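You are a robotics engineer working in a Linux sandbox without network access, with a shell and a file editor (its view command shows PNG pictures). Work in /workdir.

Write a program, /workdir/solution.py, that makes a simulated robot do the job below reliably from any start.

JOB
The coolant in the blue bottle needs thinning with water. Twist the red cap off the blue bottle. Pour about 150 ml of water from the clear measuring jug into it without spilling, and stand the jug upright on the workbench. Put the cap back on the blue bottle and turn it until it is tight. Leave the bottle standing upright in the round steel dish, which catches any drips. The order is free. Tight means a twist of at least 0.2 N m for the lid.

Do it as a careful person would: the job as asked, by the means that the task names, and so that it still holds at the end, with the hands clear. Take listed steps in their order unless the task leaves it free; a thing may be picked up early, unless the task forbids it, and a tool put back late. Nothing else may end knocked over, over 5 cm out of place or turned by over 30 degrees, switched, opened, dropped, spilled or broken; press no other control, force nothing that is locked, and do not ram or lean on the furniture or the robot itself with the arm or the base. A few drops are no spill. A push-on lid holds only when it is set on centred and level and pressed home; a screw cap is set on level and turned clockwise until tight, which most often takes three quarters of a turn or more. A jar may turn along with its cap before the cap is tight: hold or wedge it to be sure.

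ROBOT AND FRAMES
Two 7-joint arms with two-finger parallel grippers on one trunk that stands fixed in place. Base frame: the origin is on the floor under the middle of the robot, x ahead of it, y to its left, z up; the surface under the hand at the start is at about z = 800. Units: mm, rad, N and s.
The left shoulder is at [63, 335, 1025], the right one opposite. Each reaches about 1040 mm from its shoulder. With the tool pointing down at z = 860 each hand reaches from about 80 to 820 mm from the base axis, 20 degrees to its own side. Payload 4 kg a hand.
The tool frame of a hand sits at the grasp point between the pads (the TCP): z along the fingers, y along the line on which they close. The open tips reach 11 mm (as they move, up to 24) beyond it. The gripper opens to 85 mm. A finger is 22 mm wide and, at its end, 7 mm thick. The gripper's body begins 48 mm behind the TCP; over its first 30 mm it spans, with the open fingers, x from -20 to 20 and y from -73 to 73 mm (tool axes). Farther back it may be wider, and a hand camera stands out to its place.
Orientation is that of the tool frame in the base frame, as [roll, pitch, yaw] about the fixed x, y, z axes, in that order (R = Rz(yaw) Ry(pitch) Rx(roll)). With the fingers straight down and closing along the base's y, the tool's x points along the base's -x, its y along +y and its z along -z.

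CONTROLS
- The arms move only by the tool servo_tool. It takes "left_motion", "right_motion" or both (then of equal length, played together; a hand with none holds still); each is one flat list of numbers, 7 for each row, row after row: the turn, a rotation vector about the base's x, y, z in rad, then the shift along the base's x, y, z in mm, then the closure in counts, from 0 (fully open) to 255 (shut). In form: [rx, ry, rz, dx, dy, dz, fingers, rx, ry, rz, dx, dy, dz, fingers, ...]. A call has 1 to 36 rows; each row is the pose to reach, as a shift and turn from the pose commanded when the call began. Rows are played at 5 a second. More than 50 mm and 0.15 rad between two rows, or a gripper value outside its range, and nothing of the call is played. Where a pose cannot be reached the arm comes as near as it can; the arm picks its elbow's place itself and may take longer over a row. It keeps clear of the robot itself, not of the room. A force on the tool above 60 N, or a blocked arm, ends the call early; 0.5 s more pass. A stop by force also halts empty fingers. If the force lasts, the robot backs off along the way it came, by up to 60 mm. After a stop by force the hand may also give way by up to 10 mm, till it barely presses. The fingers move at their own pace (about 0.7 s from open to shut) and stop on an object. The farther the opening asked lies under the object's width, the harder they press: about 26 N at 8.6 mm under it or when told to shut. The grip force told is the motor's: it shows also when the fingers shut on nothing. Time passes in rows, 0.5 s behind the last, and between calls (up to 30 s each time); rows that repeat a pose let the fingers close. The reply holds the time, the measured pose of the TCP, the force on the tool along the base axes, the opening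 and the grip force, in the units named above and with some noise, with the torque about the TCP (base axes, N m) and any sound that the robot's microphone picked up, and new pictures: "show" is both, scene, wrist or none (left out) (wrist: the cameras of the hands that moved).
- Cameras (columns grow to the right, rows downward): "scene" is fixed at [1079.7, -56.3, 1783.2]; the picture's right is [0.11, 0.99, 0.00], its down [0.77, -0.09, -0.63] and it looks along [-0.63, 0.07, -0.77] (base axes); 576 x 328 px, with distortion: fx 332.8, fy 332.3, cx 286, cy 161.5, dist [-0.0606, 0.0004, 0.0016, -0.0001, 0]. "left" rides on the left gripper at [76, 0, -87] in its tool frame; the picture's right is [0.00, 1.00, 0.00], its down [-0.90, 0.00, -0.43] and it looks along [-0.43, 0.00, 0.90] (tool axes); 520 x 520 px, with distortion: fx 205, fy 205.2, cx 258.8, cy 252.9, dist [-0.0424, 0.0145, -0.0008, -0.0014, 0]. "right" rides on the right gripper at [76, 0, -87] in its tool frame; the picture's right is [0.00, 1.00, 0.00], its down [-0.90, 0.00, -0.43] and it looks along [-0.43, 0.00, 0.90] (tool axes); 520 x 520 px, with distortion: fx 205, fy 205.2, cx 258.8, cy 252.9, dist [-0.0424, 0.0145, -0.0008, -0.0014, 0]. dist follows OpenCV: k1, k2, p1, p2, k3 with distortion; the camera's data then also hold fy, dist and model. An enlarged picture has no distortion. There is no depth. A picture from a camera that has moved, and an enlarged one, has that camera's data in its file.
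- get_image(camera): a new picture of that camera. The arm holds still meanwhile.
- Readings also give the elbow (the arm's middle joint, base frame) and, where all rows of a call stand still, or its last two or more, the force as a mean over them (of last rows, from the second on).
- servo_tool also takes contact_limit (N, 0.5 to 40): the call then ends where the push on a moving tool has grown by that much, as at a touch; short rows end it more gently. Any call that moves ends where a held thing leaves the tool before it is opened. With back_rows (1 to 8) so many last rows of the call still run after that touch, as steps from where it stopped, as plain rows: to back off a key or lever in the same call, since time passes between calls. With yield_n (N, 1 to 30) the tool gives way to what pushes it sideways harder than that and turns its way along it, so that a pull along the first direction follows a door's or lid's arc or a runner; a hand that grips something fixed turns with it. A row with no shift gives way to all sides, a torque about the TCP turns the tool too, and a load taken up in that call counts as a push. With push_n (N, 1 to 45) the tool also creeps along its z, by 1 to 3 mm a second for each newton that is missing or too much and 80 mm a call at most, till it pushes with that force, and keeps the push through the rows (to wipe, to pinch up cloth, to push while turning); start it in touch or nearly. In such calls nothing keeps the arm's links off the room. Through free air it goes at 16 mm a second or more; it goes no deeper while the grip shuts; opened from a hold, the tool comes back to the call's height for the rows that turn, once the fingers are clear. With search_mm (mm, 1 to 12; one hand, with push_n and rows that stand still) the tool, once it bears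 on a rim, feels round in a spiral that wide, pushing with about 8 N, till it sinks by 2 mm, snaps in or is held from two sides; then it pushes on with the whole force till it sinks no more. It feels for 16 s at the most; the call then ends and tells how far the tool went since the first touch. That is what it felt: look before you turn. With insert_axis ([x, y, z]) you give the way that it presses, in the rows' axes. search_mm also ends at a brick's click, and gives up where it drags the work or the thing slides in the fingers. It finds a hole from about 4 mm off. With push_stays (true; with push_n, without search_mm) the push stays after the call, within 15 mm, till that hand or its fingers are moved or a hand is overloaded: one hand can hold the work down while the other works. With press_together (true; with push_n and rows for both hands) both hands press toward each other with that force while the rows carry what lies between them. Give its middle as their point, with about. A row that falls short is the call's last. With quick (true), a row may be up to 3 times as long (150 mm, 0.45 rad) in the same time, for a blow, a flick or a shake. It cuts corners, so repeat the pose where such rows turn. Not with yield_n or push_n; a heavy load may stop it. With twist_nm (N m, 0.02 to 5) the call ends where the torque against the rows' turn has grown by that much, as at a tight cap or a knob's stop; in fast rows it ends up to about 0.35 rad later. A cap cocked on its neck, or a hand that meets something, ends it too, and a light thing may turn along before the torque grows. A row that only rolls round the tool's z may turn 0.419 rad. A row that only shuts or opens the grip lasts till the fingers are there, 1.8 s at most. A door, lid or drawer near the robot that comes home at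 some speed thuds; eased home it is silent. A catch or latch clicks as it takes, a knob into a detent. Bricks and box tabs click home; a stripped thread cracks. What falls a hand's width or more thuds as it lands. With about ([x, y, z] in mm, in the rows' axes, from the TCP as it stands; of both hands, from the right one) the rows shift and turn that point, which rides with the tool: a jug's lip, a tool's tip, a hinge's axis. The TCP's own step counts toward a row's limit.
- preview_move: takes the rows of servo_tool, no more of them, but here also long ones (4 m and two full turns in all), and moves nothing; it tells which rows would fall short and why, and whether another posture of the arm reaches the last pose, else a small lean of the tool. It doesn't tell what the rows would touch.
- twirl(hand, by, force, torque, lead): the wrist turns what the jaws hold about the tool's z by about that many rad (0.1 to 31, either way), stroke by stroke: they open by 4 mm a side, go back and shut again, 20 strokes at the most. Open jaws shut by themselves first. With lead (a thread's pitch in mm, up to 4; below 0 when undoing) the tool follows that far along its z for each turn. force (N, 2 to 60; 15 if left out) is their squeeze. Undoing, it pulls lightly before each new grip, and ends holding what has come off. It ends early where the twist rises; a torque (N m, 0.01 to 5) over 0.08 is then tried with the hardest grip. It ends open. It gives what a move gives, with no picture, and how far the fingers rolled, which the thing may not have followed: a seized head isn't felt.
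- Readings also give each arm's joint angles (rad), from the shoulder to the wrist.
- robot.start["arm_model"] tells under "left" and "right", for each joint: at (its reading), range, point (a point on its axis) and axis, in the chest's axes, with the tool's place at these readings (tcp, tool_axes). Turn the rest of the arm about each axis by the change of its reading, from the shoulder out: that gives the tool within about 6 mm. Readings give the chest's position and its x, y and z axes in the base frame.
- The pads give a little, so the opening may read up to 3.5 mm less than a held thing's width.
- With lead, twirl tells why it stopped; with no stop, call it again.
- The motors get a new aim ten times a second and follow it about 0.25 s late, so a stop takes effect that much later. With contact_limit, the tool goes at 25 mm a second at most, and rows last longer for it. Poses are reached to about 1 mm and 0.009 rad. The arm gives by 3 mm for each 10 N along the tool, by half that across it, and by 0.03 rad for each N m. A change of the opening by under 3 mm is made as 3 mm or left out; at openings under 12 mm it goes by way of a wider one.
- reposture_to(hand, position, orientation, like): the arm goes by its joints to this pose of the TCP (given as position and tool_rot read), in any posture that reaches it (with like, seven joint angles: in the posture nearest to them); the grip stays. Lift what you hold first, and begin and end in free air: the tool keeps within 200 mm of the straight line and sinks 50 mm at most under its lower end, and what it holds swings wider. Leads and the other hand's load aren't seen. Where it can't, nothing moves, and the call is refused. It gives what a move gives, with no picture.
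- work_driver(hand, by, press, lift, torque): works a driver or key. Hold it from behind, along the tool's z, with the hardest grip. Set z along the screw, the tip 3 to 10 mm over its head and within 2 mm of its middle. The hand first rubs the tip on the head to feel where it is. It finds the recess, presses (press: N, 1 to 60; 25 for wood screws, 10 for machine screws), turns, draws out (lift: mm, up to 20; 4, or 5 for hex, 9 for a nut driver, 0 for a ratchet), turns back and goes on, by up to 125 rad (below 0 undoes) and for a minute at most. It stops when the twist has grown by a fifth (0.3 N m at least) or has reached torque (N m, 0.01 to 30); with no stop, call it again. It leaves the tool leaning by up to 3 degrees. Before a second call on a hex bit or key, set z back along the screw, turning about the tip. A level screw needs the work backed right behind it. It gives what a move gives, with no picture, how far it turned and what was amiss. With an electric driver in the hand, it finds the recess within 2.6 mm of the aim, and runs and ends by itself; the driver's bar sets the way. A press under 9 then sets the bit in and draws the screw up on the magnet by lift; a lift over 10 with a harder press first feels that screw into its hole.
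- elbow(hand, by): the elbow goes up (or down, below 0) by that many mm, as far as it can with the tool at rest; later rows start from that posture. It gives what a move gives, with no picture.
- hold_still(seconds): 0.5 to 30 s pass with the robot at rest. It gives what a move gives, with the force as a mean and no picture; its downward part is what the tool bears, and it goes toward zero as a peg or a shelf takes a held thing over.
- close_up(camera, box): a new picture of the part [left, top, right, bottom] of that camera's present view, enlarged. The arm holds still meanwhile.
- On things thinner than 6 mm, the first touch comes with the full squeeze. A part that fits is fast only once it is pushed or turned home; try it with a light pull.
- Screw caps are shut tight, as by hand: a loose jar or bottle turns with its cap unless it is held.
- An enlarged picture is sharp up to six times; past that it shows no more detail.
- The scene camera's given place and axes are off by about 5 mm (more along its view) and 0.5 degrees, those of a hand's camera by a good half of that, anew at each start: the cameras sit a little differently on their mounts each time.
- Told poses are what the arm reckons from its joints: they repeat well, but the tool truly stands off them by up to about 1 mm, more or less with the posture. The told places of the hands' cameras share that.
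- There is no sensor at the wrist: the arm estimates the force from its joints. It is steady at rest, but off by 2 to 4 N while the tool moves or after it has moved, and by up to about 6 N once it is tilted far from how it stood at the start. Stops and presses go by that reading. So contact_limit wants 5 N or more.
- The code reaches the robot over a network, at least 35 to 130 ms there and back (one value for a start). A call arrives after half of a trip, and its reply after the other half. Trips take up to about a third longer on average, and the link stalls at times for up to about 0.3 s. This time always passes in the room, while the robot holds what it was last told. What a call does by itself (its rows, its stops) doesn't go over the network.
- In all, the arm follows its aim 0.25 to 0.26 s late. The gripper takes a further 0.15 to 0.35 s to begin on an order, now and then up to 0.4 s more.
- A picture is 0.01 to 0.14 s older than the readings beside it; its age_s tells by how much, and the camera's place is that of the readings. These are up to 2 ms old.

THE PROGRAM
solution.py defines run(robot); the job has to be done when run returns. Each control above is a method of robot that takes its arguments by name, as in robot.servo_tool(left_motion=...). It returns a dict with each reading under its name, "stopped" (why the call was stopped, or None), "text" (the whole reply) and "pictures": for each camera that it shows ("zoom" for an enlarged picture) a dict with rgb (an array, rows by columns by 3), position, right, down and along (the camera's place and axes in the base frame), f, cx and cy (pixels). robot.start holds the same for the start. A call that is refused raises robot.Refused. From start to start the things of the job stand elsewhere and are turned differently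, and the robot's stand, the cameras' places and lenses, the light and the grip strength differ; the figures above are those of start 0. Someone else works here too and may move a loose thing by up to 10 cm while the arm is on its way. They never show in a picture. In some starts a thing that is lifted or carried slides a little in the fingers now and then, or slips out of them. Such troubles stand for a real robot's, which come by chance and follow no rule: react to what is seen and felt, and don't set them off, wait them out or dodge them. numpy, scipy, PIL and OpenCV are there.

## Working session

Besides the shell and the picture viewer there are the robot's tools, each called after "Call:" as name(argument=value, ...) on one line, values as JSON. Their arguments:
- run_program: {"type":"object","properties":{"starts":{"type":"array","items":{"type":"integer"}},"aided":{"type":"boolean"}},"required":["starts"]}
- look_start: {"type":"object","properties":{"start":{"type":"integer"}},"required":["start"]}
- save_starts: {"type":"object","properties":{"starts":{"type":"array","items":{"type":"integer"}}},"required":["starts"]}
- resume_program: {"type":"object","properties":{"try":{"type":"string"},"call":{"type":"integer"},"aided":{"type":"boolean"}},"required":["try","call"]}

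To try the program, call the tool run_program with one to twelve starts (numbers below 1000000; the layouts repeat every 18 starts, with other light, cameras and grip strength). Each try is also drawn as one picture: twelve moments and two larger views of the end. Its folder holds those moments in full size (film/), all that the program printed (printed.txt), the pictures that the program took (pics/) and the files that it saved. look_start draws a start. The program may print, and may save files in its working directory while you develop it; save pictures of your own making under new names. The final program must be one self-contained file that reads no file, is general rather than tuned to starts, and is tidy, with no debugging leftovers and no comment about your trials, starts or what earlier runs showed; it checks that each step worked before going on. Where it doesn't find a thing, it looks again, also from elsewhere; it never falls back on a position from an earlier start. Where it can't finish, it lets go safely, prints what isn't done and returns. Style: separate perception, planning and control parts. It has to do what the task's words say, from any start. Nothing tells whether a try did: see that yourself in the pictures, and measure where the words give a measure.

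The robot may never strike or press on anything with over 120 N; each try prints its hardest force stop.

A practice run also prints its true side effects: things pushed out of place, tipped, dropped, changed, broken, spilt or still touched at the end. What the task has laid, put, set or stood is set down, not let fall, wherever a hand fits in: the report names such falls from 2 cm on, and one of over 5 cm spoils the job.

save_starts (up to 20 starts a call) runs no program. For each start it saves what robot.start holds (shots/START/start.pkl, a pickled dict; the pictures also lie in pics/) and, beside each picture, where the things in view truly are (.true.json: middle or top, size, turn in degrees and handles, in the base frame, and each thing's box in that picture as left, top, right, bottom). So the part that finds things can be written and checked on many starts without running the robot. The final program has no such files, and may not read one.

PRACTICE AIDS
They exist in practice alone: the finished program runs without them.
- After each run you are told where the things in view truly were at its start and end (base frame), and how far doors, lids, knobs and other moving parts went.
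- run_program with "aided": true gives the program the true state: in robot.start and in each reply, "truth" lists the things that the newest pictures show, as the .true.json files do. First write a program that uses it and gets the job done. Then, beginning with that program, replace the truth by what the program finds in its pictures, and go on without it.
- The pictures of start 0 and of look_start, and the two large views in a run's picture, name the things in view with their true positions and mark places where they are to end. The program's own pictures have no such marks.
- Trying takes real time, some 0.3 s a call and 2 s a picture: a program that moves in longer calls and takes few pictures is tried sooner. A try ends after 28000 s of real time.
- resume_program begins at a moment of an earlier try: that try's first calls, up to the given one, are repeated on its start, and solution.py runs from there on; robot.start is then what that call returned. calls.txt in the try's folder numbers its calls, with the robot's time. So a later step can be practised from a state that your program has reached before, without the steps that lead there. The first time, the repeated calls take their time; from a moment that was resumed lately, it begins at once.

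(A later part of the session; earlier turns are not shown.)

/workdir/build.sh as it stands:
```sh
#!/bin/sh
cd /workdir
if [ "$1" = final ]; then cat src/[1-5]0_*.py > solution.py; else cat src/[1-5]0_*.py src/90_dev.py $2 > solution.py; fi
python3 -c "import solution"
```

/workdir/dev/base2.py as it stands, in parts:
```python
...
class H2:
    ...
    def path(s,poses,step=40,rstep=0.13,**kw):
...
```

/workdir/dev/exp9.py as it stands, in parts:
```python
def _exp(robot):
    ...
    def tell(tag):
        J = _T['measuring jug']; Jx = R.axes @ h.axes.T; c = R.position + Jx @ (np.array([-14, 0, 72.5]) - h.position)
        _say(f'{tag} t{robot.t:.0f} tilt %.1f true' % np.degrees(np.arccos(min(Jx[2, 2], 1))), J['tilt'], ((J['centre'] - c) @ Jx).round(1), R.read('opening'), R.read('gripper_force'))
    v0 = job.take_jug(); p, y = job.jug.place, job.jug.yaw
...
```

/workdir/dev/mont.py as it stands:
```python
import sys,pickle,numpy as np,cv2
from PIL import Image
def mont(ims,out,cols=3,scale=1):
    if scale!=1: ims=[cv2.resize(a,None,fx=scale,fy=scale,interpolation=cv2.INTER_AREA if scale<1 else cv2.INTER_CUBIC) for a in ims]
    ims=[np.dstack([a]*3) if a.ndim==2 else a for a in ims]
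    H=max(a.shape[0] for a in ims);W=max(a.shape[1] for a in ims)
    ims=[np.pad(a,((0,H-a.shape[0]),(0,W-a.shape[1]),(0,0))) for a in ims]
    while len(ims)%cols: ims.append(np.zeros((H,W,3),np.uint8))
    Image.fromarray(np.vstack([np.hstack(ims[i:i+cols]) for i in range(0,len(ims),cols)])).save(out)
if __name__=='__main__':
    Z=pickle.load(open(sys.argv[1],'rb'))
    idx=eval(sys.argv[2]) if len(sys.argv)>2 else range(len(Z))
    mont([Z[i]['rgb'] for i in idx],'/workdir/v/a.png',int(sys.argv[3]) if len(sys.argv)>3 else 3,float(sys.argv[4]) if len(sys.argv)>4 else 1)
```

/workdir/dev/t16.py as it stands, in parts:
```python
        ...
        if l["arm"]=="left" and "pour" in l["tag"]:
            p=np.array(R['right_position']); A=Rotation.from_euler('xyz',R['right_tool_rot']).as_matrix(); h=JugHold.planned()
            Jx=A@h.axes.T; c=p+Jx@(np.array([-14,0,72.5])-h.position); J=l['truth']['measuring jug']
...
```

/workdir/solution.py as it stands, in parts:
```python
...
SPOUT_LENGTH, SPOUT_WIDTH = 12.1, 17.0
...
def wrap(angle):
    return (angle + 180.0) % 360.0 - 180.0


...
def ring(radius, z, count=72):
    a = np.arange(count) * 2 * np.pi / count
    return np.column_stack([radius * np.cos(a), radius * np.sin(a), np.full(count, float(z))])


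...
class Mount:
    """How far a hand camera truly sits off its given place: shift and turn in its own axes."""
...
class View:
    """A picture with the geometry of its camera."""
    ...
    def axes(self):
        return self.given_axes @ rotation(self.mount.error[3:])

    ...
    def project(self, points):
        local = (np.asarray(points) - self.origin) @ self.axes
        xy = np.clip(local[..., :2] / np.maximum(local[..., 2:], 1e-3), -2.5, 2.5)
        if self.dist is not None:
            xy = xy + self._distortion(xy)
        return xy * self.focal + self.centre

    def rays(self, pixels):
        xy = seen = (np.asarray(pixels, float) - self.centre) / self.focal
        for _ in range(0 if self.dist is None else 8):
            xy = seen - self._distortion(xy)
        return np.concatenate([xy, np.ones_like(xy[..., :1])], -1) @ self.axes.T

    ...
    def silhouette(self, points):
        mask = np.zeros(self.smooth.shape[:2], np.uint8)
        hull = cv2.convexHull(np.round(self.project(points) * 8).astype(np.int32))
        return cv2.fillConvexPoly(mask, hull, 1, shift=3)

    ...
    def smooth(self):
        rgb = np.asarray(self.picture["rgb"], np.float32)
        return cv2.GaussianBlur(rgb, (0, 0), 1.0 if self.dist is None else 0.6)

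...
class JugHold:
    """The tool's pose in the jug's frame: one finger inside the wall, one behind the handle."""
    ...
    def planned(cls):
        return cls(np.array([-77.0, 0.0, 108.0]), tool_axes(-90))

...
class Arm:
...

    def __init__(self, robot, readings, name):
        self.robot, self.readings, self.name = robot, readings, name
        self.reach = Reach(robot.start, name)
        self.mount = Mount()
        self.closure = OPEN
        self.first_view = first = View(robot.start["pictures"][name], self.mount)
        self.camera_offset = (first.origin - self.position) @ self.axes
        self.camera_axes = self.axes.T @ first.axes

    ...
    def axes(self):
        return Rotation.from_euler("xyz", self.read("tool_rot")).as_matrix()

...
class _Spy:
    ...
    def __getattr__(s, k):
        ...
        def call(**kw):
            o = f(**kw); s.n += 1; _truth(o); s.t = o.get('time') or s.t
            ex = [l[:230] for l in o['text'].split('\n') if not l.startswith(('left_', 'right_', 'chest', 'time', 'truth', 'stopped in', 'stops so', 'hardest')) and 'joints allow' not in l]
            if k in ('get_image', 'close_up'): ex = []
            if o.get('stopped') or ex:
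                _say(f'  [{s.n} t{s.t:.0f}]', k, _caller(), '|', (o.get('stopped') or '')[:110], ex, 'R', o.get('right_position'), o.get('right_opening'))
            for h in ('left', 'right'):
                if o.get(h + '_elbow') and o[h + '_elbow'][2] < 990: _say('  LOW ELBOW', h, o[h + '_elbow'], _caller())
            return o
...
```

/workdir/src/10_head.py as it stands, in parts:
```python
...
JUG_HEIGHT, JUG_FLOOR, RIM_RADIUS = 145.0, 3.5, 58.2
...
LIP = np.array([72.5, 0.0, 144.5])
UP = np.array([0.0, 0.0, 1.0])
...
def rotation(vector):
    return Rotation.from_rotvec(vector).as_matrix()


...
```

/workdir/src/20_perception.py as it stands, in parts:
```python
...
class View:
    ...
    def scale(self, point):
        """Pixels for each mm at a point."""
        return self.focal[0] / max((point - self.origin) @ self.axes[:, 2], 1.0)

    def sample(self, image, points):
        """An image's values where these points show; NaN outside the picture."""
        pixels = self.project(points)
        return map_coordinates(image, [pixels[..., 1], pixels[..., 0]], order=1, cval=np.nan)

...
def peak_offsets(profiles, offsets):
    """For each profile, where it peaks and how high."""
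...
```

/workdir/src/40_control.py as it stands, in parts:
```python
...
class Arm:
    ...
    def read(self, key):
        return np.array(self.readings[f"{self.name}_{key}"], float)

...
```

View /workdir/v/a.png

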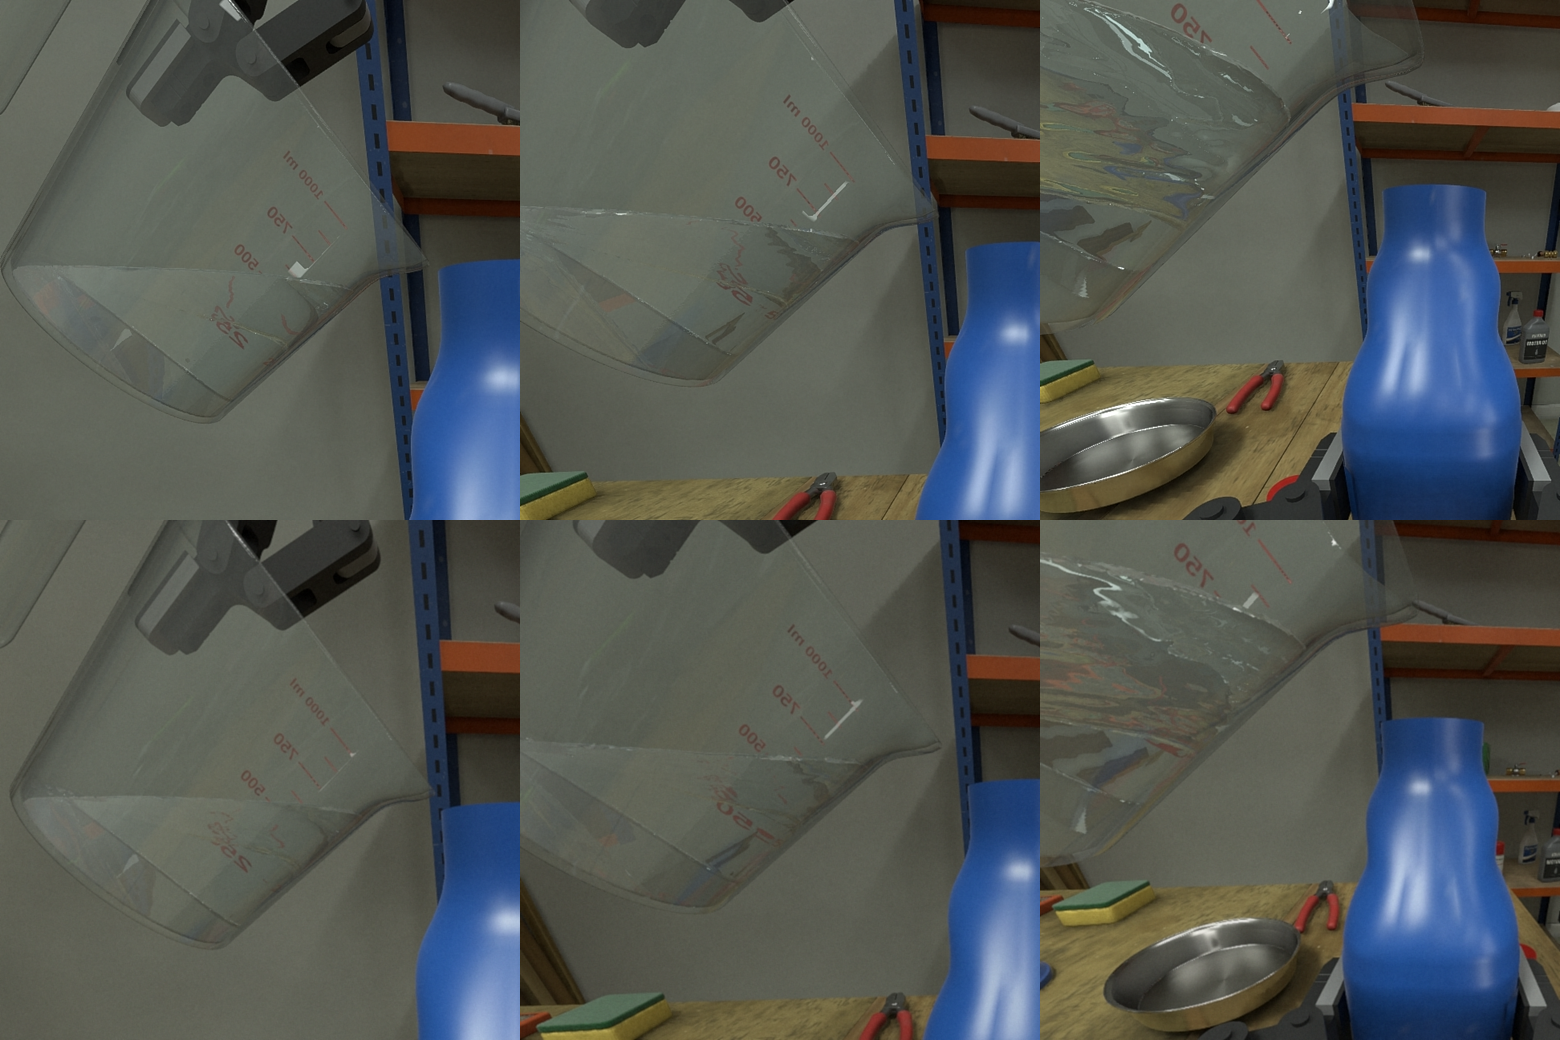

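```bash
cd /workdir && cat > dev/t19.py <<'EOF'
import sys; sys.path.insert(0,'/workdir'); sys.path.insert(0,'/workdir/dev')
from solution import *
from mont import mont
import pickle
ims=[]
for s in (22,26):
    L=[l for l in pickle.load(open(f'runs/017_start{s}/views.pkl','rb')) if l['arm']=='left']
    for b,i in ((1,5),(2,6),(3,8)):
        A=View(L[b]['pic'],Mount()); B=View(L[i]['pic'],Mount())
        d=np.log(B.smooth+12)-np.log(A.smooth+12); d-=np.median(d[-60:,:100],axis=(0,1))
        ims.append(np.uint8(np.clip(128+d*600,0,255)))
mont(ims,'v/a.png',3,1)
EOF
python3 dev/t19.py
```

```text
(no output)
```

View /workdir/v/a.png

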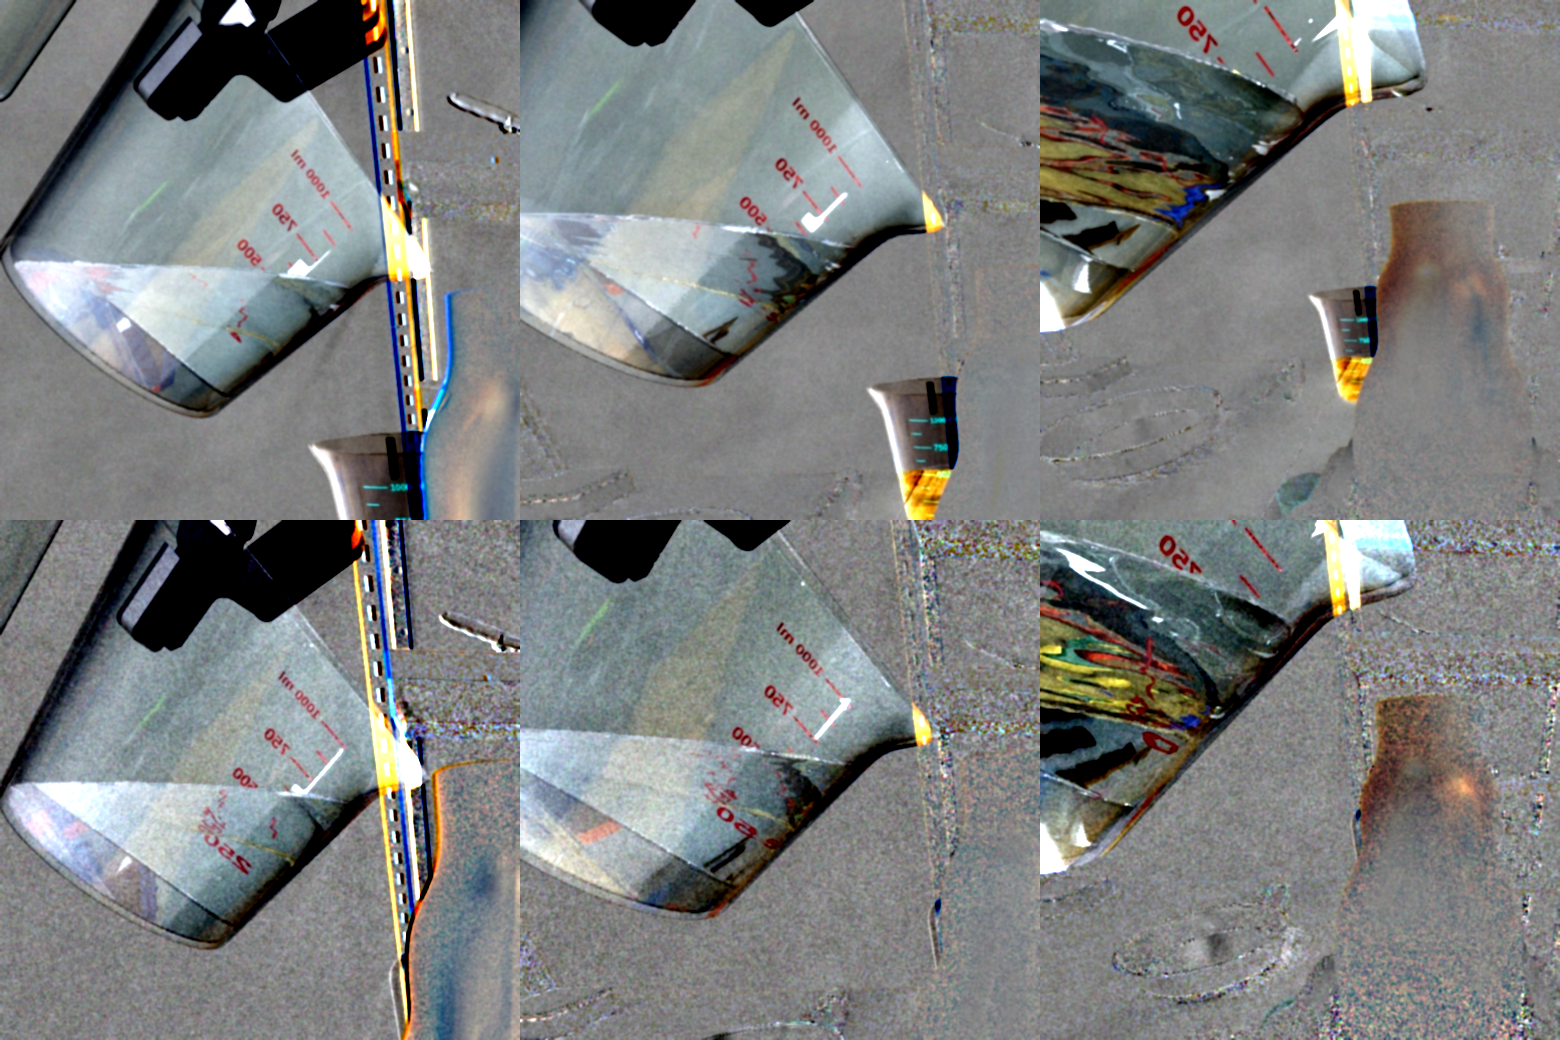

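```bash
cd /workdir && cat > dev/side.py <<'EOF'
import sys; sys.path.insert(0,'/workdir'); sys.path.insert(0,'/workdir/dev')
from solution import *
from mont import mont
import pickle

def jug_rings(r0=51.5, r1=60.0, z0=113., sl=12.5, pw=2.0, top=145.5, cr=4.0):
    heights = np.r_[0, 1, 2.5, np.arange(5, 146, 2.5)]
    angle = wrap(np.arange(120) * 3.0)
    rings = []
    for z in heights:
        spout = sl * np.clip((z - z0) / (145 - z0), 0, 1) ** pw * np.exp(-(angle / SPOUT_WIDTH) ** 2)
        r = r0 + (r1 - r0) * z / 145 - (cr - math.sqrt(max(cr * cr - max(cr - z, 0) ** 2, 0)))
        rings.append(ring(r + spout, z * top / 145, 120))
    return np.array(rings)

def pix(image, p):
    return map_coordinates(image, [p[..., 1], p[..., 0]], order=1, cval=np.nan)

def change(view, before):
    size = view.smooth.shape[:2]
    grid = np.stack(np.meshgrid(np.arange(size[1]), np.arange(size[0])), -1)
    where = before.project(before.origin + 1000 * view.rays(grid)).astype(np.float32)
    old = cv2.remap(before.smooth, where, None, cv2.INTER_LINEAR, borderMode=cv2.BORDER_REPLICATE)
    ratio = np.log((view.smooth + 40) / (old + 40))
    return ratio

def outline(view, rings):
    mask = np.max([view.silhouette(rings[k:k + 2].reshape(-1, 3)) for k in range(len(rings) - 1)], axis=0)
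    pixels = view.project(rings.reshape(-1, 3))
    depth = pix(distance_transform_edt(mask), pixels)
    order = np.argsort(depth)[:np.sum(depth < 1.5)]
    _, first = np.unique(pixels[order] // 5, axis=0, return_index=True)
    chosen = order[first]
    soft = cv2.GaussianBlur(np.float32(mask), (0, 0), 3)
    normals = -np.column_stack([pix(g, pixels[chosen]) for g in np.gradient(soft)[::-1]])
    return chosen, normals / np.linalg.norm(normals, axis=1, keepdims=True)

def load(r):
    L=[l for l in pickle.load(open(r+'/views.pkl','rb')) if l['arm']=='left']
    return L
def nominal(l):
    R=l['readings']; p=np.array(R['right_position']); A=Rotation.from_euler('xyz',R['right_tool_rot']).as_matrix(); h=JugHold.planned()
    Jx=A@h.axes.T
    return p-Jx@h.position,Jx
if __name__=='__main__':
    ims=[]
    for s in (24,43):
        L=load(f'runs/017_start{s}')
        for b,i in ((1,5),(2,6),(3,8)):
            A=View(L[b]['pic'],Mount()); B=View(L[i]['pic'],Mount())
            d=change(B,A); o,J=nominal(L[i]); W=jug_rings()@J.T+o
            k,n=outline(B,W)
            im=np.uint8(np.clip(128+d*800,0,255))
            for p in B.project(W.reshape(-1,3)[k]): cv2.circle(im,tuple(np.int32(np.round(p))),1,(0,255,0),-1)
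            ims.append(im); print(len(k),np.median(d,axis=(0,1)),np.median(d[-60:,:100],axis=(0,1)))
    mont(ims,'v/a.png',3,1)
EOF
./build.sh dev; python3 dev/side.py
```

```text
218 [-0.01232608 -0.01052764 -0.01010816] [-0.01473625 -0.01510836 -0.01443584]
120 [0.05954723 0.06447788 0.06256162] [0.05952578 0.05969177 0.05548961]
80 [-0.00670557 -0.00668535 -0.00740353] [-0.0103493  -0.01040121 -0.00898178]
228 [-0.03186429 -0.03021455 -0.0292333 ] [-0.03121924 -0.0315319  -0.03076001]
122 [-0.02902024 -0.02514394 -0.02455015] [-0.03021879 -0.029672   -0.02779717]
95 [0.01959882 0.02061261 0.01997527] [0.01914423 0.0190516  0.01776855]
```

View /workdir/v/a.png

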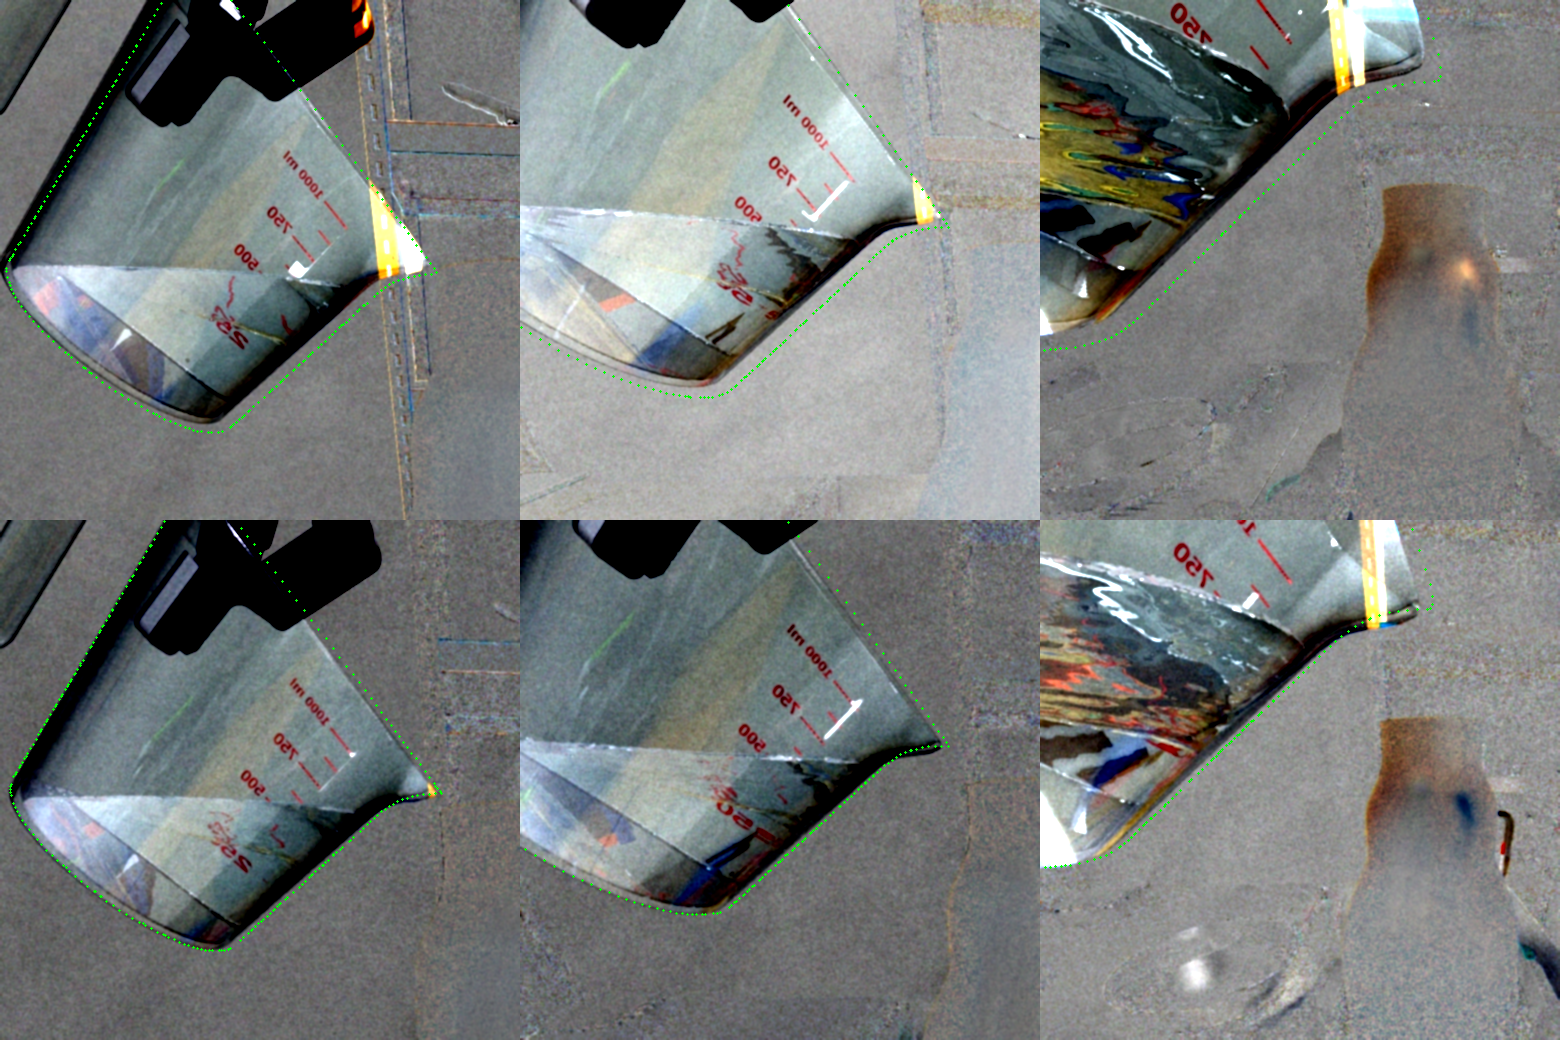

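```bash
cd /workdir && cat > dev/side2.py <<'EOF'
from side import *
import itertools
def change(view, before):
    size = view.smooth.shape[:2]
    grid = np.stack(np.meshgrid(np.arange(size[1]), np.arange(size[0])), -1)
    where = before.project(before.origin + 1000 * view.rays(grid)).astype(np.float32)
    old = cv2.remap(before.smooth, where, None, cv2.INTER_LINEAR, borderMode=cv2.BORDER_REPLICATE)
    gain = np.median((view.smooth + 5) / (old + 5))
    return np.log((view.smooth + 40) / (gain * old + 40))
def evidence(d):
    return np.minimum(np.abs(cv2.GaussianBlur(d.mean(2),(0,0),0.8)) / 0.04, 1)
def moved(P, x, pivot):
    return (P - pivot) @ rotation(x[3:]).T + pivot + x[:3]
def align(view, E, rings, o, J, pivot, spread, tries):
    place = lambda P, x: moved(P, x, pivot) @ J.T + o
    px = view.scale(o)
    k, n = outline(view, place(rings, np.zeros(6))); P = rings.reshape(-1, 3)[k]
    steps = np.arange(0.5, 3.1, 0.5)[:, None, None] * px * n
    def fit(x):
        p = view.project(place(P, x))
        return np.nan_to_num(pix(E, p - steps) - pix(E, p + steps)).mean()
    x = max(tries, key=fit)
    offs = np.arange(-14, 14.1, 1.0)
    for it in range(3):
        k, n = outline(view, place(rings, x)); P = rings.reshape(-1, 3)[k]
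        p = view.project(place(P, x))
        prof = pix(E, p[:, None] + offs[:, None] * n[:, None])
        c = np.cumsum(prof, 1)
        w = 4
        step = (2 * c[:, w:-w] - c[:, :-2 * w] - c[:, 2 * w:]) / w
        s, h = peak_offsets(step, offs[w:-w] + 0.5)
        target = p + s[:, None] * n; wt = np.clip(h, 0, 1)
        def res(u):
            return np.r_[wt * ((view.project(place(P, u * spread)) - target) * n).sum(1), 2 * u]
        f = least_squares(res, x / spread, loss='cauchy', f_scale=1.0); x = f.x * spread
    r = ((view.project(place(P, x)) - target) * n).sum(1)
    return x, np.mean((np.abs(r) < 2) & (h > 0.3)), (k, n, target, wt, r)
SP = np.array([5, 1.5, 10, .015, .06, .015])
TR = [np.array([a, 0, b, 0, math.radians(c), 0]) for a in range(-6, 7, 3) for b in range(-30, 10, 3) for c in range(-8, 9, 2)]
PIV = np.array([-77., 0, 108])
if __name__=='__main__':
    import time
    D=[]; ims=[]
    for s in (24,43,22,26):
        L=load(f'runs/017_start{s}')
        for b,i in ((1,5),(2,6),(3,8),(3,10)):
            A=View(L[b]['pic'],Mount()); B=View(L[i]['pic'],Mount())
            d=change(B,A); E=evidence(d); o,J=nominal(L[i]); t0=time.time()
            x,sc,dat=align(B,E,jug_rings(),o,J,PIV,SP,TR)
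            lip=(moved(LIP,x,PIV)-LIP)@J.T
            print(s,i,x[:3].round(1),np.degrees(x[3:]).round(2),'s%.2f'%sc,'lip shift',lip.round(1),'t%.2f'%(time.time()-t0))
            D.append((B,o,J,x,dat))
            if s in (24,26) and i!=10:
                im=np.dstack([np.uint8(E*200)]*3)
                for p,r in zip(dat[2],dat[4]): cv2.circle(im,tuple(np.int32(np.round(p))),1,(0,255,0) if abs(r)<2 else (255,0,0),-1)
                ims.append(im)
    mont(ims,'v/a.png',3,.8)
    # shape
    def res(q):
        R=jug_rings(*q[:7]).reshape(-1,3); out=[]
        for j,(B,o,J,x,(k,n,t,w,r)) in enumerate(D):
            u=q[7+6*j:13+6*j]
            out+= [w*((B.project(moved(R[k],u*SP,PIV)@J.T+o)-t)*n).sum(1),2*u]
        return np.concatenate(out)
    f=least_squares(res,np.r_[51.5,60,113,12.5,2,145.5,4,np.concatenate([d[3]/SP for d in D])],loss='cauchy',max_nfev=15)
    print(f.x[:7].round(2))
EOF
cd dev && sed -i "s#pickle.load(open(r+#pickle.load(open('/workdir/'+r+#" side.py && cd .. && PYTHONPATH=dev python3 dev/side2.py
```

```text
Traceback (most recent call last):
  File "/workdir/dev/side2.py", line 1, in <module>
    from side import *
  File "/workdir/dev/side.py", line 2, in <module>
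    from solution import *
  File "/workdir/solution.py", line 10, in <module>
    import cv2
ModuleNotFoundError: No module named 'cv2'
```

View /workdir/v/a.png

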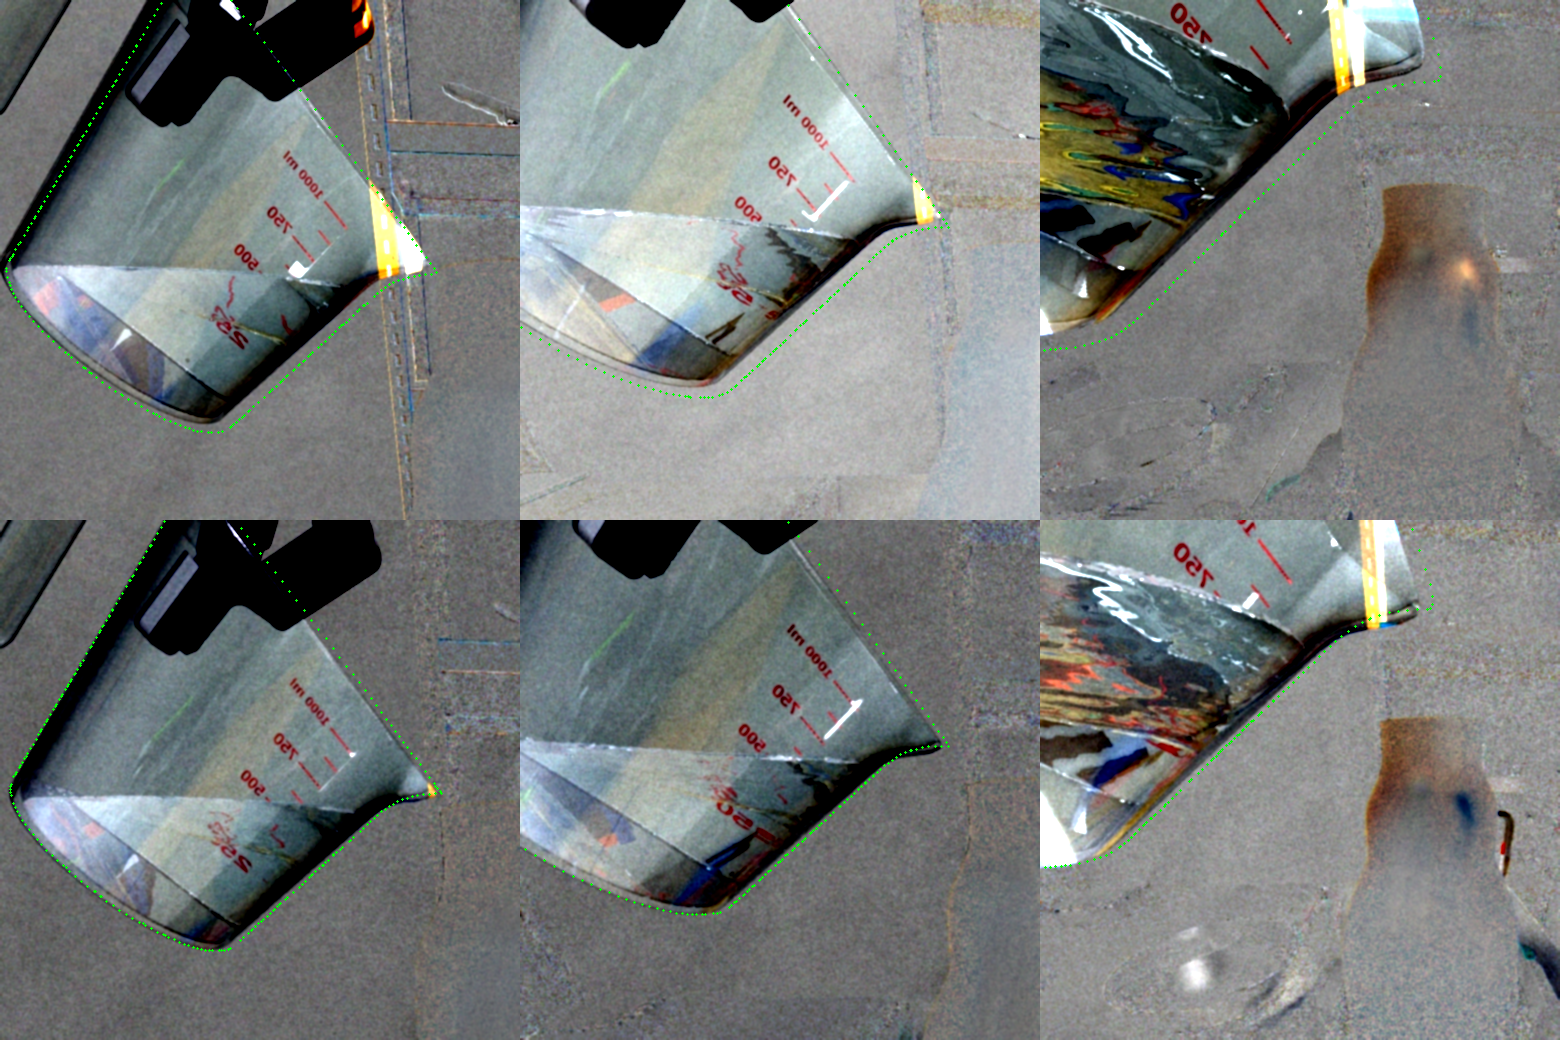

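```bash
cd /workdir && python3 dev/side2.py
```

```text
24 5 [-4.1 -0.2  1.7] [2.95 1.36 0.01] s0.76 lip shift [3.6 1.9 1.4] t0.36
24 6 [-7.   0.1 -2.7] [-2.14  0.2   6.28] s0.80 lip shift [  7.8 -17.8   3.7] t0.34
24 8 [-7.4  5.8 -3.2] [ 0.    0.57 -0.01] s0.88 lip shift [ 8.1 -5.8  2.4] t0.29
24 10 [-5.3  0.  -5. ] [ 0.03  0.62 -0.05] s0.88 lip shift [8.1 0.1 1.6] t0.17
43 5 [-1.   0.4 -1.7] [2.07 1.09 0.61] s0.80 lip shift [ 3.8 -0.8 -2.6] t0.39
43 6 [-0.7  0.1 -0. ] [-0.05  0.75  1.27] s0.72 lip shift [ 1.7 -3.4 -1. ] t0.31
43 8 [-1.8  0.1 -4.8] [0.07 0.55 2.04] s0.87 lip shift [ 5.8 -5.4 -2.7] t0.31
43 10 [-0.6  0.2 -6.9] [ 0.04  0.56 -0.07] s0.91 lip shift [ 7.7  0.  -3.2] t0.32
22 5 [-0.9 -0.3 -0.2] [ 2.07  1.15 -0.02] s0.78 lip shift [ 2.7  1.6 -1.8] t0.39
22 6 [-0.9  0.2  0.7] [0.07 0.95 0.69] s0.70 lip shift [ 1.6 -2.  -0.8] t0.31
22 8 [-1.   0.3 -2.2] [0.13 0.84 0.31] s0.87 lip shift [ 3.8 -1.1 -2.3] t0.22
22 10 [-0.  -0.1  1.9] [0.02 0.75 0.09] s0.82 lip shift [-0.1 -0.2 -0.4] t0.15
26 5 [-4.6 -1.7  1.4] [1.46 0.57 0.01] s0.74 lip shift [2.8 2.6 3.1] t0.22
26 6 [-6.7 -0.  -1.7] [-2.03 -0.02  3.94] s0.76 lip shift [  6.  -11.6   4.1] t0.18
26 8 [-6.2  0.6 -1.8] [ 0.18  0.45 -0.  ] s0.86 lip shift [ 6.1 -0.5  2.5] t0.16
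26 10 [-6.  -0.2  1.6] [-0.02  0.48  0.42] s0.82 lip shift [ 2.3 -0.9  5.2] t0.17
[ 49.75  59.28 118.34  12.72   1.11 144.73   3.66]
```

```bash
cd /workdir && python3 - <<'EOF'
s=open('dev/side2.py').read()
s=s.replace("""            return np.r_[wt * ((view.project(place(P, u * spread)) - target) * n).sum(1), 2 * u]
        f = least_squares(res, x / spread, loss='cauchy', f_scale=1.0); x""","""            return np.r_[wt * soft(((view.project(place(P, u * spread)) - target) * n).sum(1)), 2 * u]
        f = least_squares(res, x / spread); x""")
s=s.replace("def moved(","def soft(r): return np.sign(r) * np.sqrt(np.log1p(r * r))\ndef moved(")
s=s.replace("out+= [w*((B.project(moved(R[k],u*SP,PIV)@J.T+o)-t)*n).sum(1),2*u]","out+= [w*soft(((B.project(moved(R[k],u*SP,PIV)@J.T+o)-t)*n).sum(1)),2*u]")
s=s.replace("np.r_[51.5,60,113,12.5,2,145.5,4,","np.r_[Q,").replace("loss='cauchy',max_nfev=15","max_nfev=15").replace("align(B,E,jug_rings(),","align(B,E,jug_rings(*Q),")
s=s.replace("PIV = ","Q=eval(sys.argv[1]) if len(sys.argv)>1 else [49.75,59.28,118.34,12.72,1.11,144.73,3.66]\nPIV = ")
s=s.replace("SP = np.array([5, 1.5, 10, .015, .06, .015])","SP = np.array([5, 2, 10, .005, .06, .005])")
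open('dev/side2.py','w').write(s)
EOF
python3 dev/side2.py
```

```text
24 5 [-2.5 -4.6  2. ] [ 0.02  0.18 -0.13] s0.88 lip shift [0.4 4.9 2.8] t0.65
24 6 [-4.4  1.2 -0.7] [0.06 0.24 0.02] s0.77 lip shift [ 3.7 -1.2  2.4] t0.35
24 8 [-4.1  0.4 -0.5] [0.02 0.23 0.03] s0.84 lip shift [ 3.4 -0.5  2.4] t0.20
24 10 [-3.3 -0.3  4.5] [-0.01  0.2  -0.02] s0.83 lip shift [-2.2  0.4  4.6] t0.29
43 5 [ 1.  -4.2 -0.2] [ 0.15  0.39 -0.11] s0.88 lip shift [ 0.2  4.6 -1.8] t0.22
43 6 [ 0.6  0.6 -0.6] [-0.01  0.39  0.03] s0.72 lip shift [ 0.8 -0.7 -1.7] t0.28
43 8 [-0.1  0.8 -3.8] [0.02 0.09 0.02] s0.86 lip shift [ 3.1 -0.9 -2.5] t0.41
43 10 [ 0.8 -0.  -3.4] [-0.    0.18  0.  ] s0.90 lip shift [ 3.1  0.  -2.5] t0.39
22 5 [ 1.  -5.6  1.1] [ 0.01  0.43 -0.15] s0.83 lip shift [-0.8  5.9 -1.1] t0.47
22 6 [0.4 0.  0.3] [-0.02  0.48  0.01] s0.75 lip shift [ 0.4 -0.1 -1.1] t0.36
22 8 [ 0.6 -0.4 -1.4] [-0.02  0.31 -0.02] s0.88 lip shift [ 1.3  0.4 -2. ] t0.16
22 10 [ 0.8  0.1 -0.9] [-0.    0.28 -0.  ] s0.89 lip shift [ 1.2 -0.1 -1.5] t0.19
26 5 [ -4.1  -2.8 -11.3] [-0.04  0.02 -0.08] s0.52 lip shift [11.2  3.  -4.4] t0.22
26 6 [-4.4  0.5  0.1] [ 0.02 -0.03  0.01] s0.75 lip shift [ 2.8 -0.5  3.5] t0.25
26 8 [-4.7 -0.1 -1.7] [ 0.01  0.1  -0.  ] s0.81 lip shift [4.6 0.1 2.2] t0.18
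26 10 [-4.8 -0.4 -0.6] [-0.01 -0.05 -0.03] s0.88 lip shift [2.6 0.5 4.1] t0.17
[ 50.38  59.97 118.16  12.9    1.05 145.4    3.92]
```

View /workdir/v/a.png

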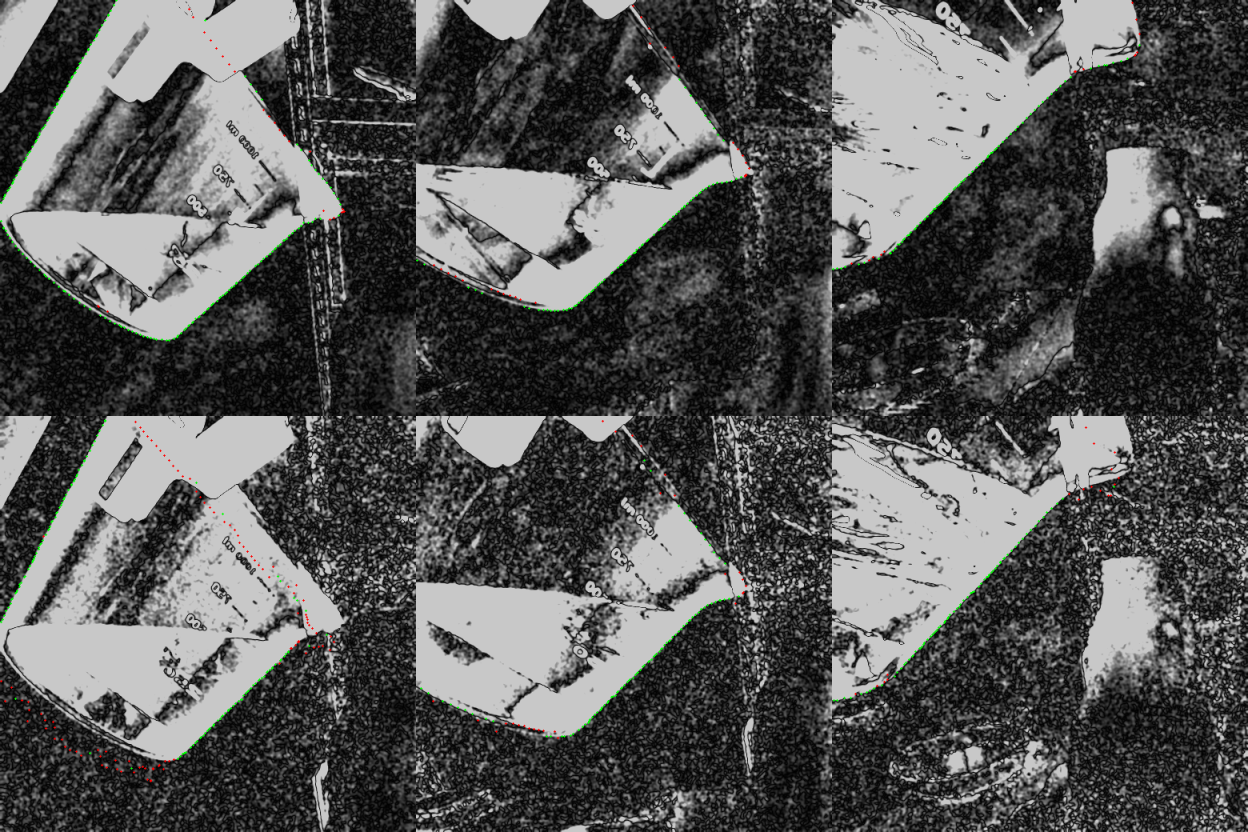

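```bash
cd /workdir && cat > dev/side3.py <<'EOF'
from side import *
from side2 import change, moved, soft, PIV
Q=[50.4,60,118.2,12.9,1.0,145.4,3.9]
def evidence(d, k):
    return np.tanh(np.abs(cv2.GaussianBlur(d.mean(2),(0,0),1.0)) / k)
def align(view, E, rings, o, J, pivot, spread, tries):
    place = lambda P, x: moved(P, x, pivot) @ J.T + o
    px = view.scale(o)
    k, n = outline(view, place(rings, np.zeros(6))); P = rings.reshape(-1, 3)[k]
    steps = np.arange(1, 7.1, 1.0)[:, None, None] * px * n
    def fit(x):
        p = view.project(place(P, x))
        return np.nan_to_num(pix(E, p - steps) - pix(E, p + steps)).mean()
    x = max(tries, key=fit)
    offs = np.arange(-5, 5.01, 0.25) * px
    for it in range(3):
        k, n = outline(view, place(rings, x)); P = rings.reshape(-1, 3)[k]
        p = view.project(place(P, x))
        prof = pix(E, p[:, None] + offs[:, None] * n[:, None])
        c = np.cumsum(prof, 1)
        w = 6
        step = (2 * c[:, w:-w] - c[:, :-2 * w] - c[:, 2 * w:]) / w
        s, h = peak_offsets(step, offs[w:-w] + 0.125*px)
        target = p + s[:, None] * n; wt = np.clip(2*h, 0, 1)
        def res(u):
            return np.r_[wt * soft(((view.project(place(P, u * spread)) - target) * n).sum(1)/px/0.5), 2 * u]
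        f = least_squares(res, x / spread); x = f.x * spread
    r = ((view.project(place(P, x)) - target) * n).sum(1)/px
    return x, np.mean((np.abs(r) < 1) & (h > 0.15)), (k, n, target, wt, r)
def inner(z): return 48.2+0.064*z
def volume(tilt, depth):
    hs = np.arange(JUG_FLOOR + 0.25, JUG_HEIGHT, 0.5); r = inner(hs); t=math.radians(tilt)
    edge = LIP[0] - ((LIP[2] - hs)*math.cos(t) - depth) / math.sin(t)
    half = np.arccos(np.clip(edge / r, -1, 1))
    return (r ** 2 * (half - np.sin(half) * np.cos(half))).sum() * 0.5 / 1000
def waterline(view, d, o, J):
    zs=np.arange(10,115,0.5); W=np.vstack([ring(inner(z),z,360) for z in zs]); N=W*[1,1,0]@J.T; W=W@J.T+o
    facing=(N*(view.origin-W)).sum(1)/np.linalg.norm(N,axis=1)/np.linalg.norm(view.origin-W,axis=1)
    W=W[facing>0.4]; lip=J@LIP+o
    g=cv2.GaussianBlur(d.mean(2),(0,0),0.8)
    e=np.clip(view.sample(g,W-0.6*UP)-view.sample(g,W+0.6*UP),-0.05,0.05)
    ok=np.isfinite(e); b=np.round((lip[2]-W[ok,2])*4).astype(int); m=(b>=0)&(b<120)
    prof=np.bincount(b[m],e[ok][m],120)/np.maximum(np.bincount(b[m],minlength=120),1)
    dep,h=peak_offsets(prof[None],np.arange(120)/4)
    return dep[0],h[0],np.sort(prof[np.abs(np.arange(120)/4-dep[0])>2])[-1]
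SP = np.array([5, 2, 10, .005, .06, .005])
TR = [np.array([a, 0, b, 0, math.radians(c), 0]) for a in range(-8, 9, 2) for b in range(-30, 10, 2) for c in np.arange(-6, 7, 1.5)]
if __name__=='__main__':
    import time
    for s,v0,v1 in ((24,345.3,206),(43,335,168.2),(22,291.1,126.2),(26,378.8,232.8)):
        L=load(f'runs/017_start{s}')
        for b,i in ((1,5),(2,6),(3,8),(3,10)):
            A=View(L[b]['pic'],Mount()); B=View(L[i]['pic'],Mount())
            d=change(B,A); E=evidence(d,float(sys.argv[1])); o,J=nominal(L[i]); t0=time.time()
            x,sc,dat=align(B,E,jug_rings(*Q),o,J,PIV,SP,TR)
            lip=(moved(LIP,x,PIV)-LIP)@J.T
            J2=J@rotation(x[3:]); o2=J@moved(np.zeros(3),x,PIV)+o; tilt=np.degrees(np.arccos(J2[2,2]))
            w=waterline(B,d,o2,J2)
            print(s,i,x[:3].round(1),np.degrees(x[4]).round(2),'s%.2f'%sc,'lip shift',lip.round(1),'t%.2f'%(time.time()-t0),'tilt %.1f'%tilt,'depth %.2f %.3f %.3f'%w,'V %.0f'%volume(tilt,w[0]),(v0,v1)[i==10], 'V0 %.0f'%volume(tilt,0))
EOF
python3 dev/side3.py 0.05
```

```text
24 5 [-3.9 -1.   0.6] 0.1 s0.88 lip shift [2.2 1.1 3.2] t0.62 tilt 50.3 depth 7.52 0.023 0.002 V 349 345.3 V0 444
24 6 [-4.6 -0.2  0.5] 0.22 s0.72 lip shift [2.9 0.2 3.4] t0.47 tilt 50.8 depth 8.68 0.025 0.002 V 324 345.3 V0 433
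24 8 [-4.8  0.2 -0.1] 0.25 s0.91 lip shift [ 3.5 -0.2  3.1] t0.45 tilt 50.5 depth 28.75 0.036 0.026 V 136 345.3 V0 440
24 10 [-4.5 -0.4 -1.1] 0.21 s0.93 lip shift [3.4 0.4 3.2] t0.29 tilt 65.1 depth 20.85 0.029 0.026 V 18 206 V0 133
43 5 [-0.5 -0.4 -1.5] 0.26 s0.87 lip shift [ 1.9  0.5 -1.2] t0.58 tilt 50.8 depth 6.66 0.030 0.004 V 347 335 V0 432
43 6 [-0.6  1.7 -1.2] 0.31 s0.78 lip shift [ 1.9 -1.8 -1. ] t0.43 tilt 51.4 depth 8.31 0.012 0.003 V 315 335 V0 418
43 8 [-0.6  0.2 -3.1] 0.12 s0.94 lip shift [ 3.  -0.3 -1.8] t0.40 tilt 51.2 depth 25.98 0.026 0.023 V 146 335 V0 423
43 10 [ 0.2 -0.1 -2.8] 0.18 s0.93 lip shift [ 2.9  0.1 -1.6] t0.39 tilt 65.8 depth 18.90 0.020 0.019 V 20 168.2 V0 123
22 5 [-0.3 -1.9 -0.2] 0.35 s0.84 lip shift [ 0.9  2.  -0.6] t0.63 tilt 53.3 depth 3.10 0.016 0.010 V 333 291.1 V0 371
22 6 [-0.8  1.2 -0.3] 0.45 s0.76 lip shift [ 1.5 -1.3 -0.5] t0.45 tilt 53.1 depth 5.76 0.016 0.008 V 305 291.1 V0 376
22 8 [ 0.1 -1.2 -0.6] 0.34 s0.90 lip shift [ 1.   1.2 -1.2] t0.36 tilt 53.4 depth 20.23 0.018 0.017 V 157 291.1 V0 370
22 10 [ 0.4 -0.3  0.7] 0.35 s0.90 lip shift [ 0.   0.2 -0.6] t0.44 tilt 68.9 depth 14.45 0.027 0.016 V 14 126.2 V0 79
26 5 [-3.8 -3.7  1.8] -0.09 s0.86 lip shift [1.  3.9 4.2] t0.57 tilt 48.7 depth 8.01 0.029 0.003 V 381 378.8 V0 483
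26 6 [-4.5 -1.2  1.8] 0.07 s0.73 lip shift [1.7 1.2 4.5] t0.41 tilt 49.3 depth 9.04 0.017 0.004 V 356 378.8 V0 470
26 8 [-4.6 -2.   0.7] -0.03 s0.91 lip shift [2.5 2.1 4. ] t0.46 tilt 48.9 depth 11.99 0.023 0.018 V 330 378.8 V0 479
26 10 [-5.4 -0.6  1.3] -0.05 s0.91 lip shift [1.2 0.6 5.5] t0.43 tilt 63.2 depth 12.01 0.024 0.017 V 73 232.8 V0 164
```

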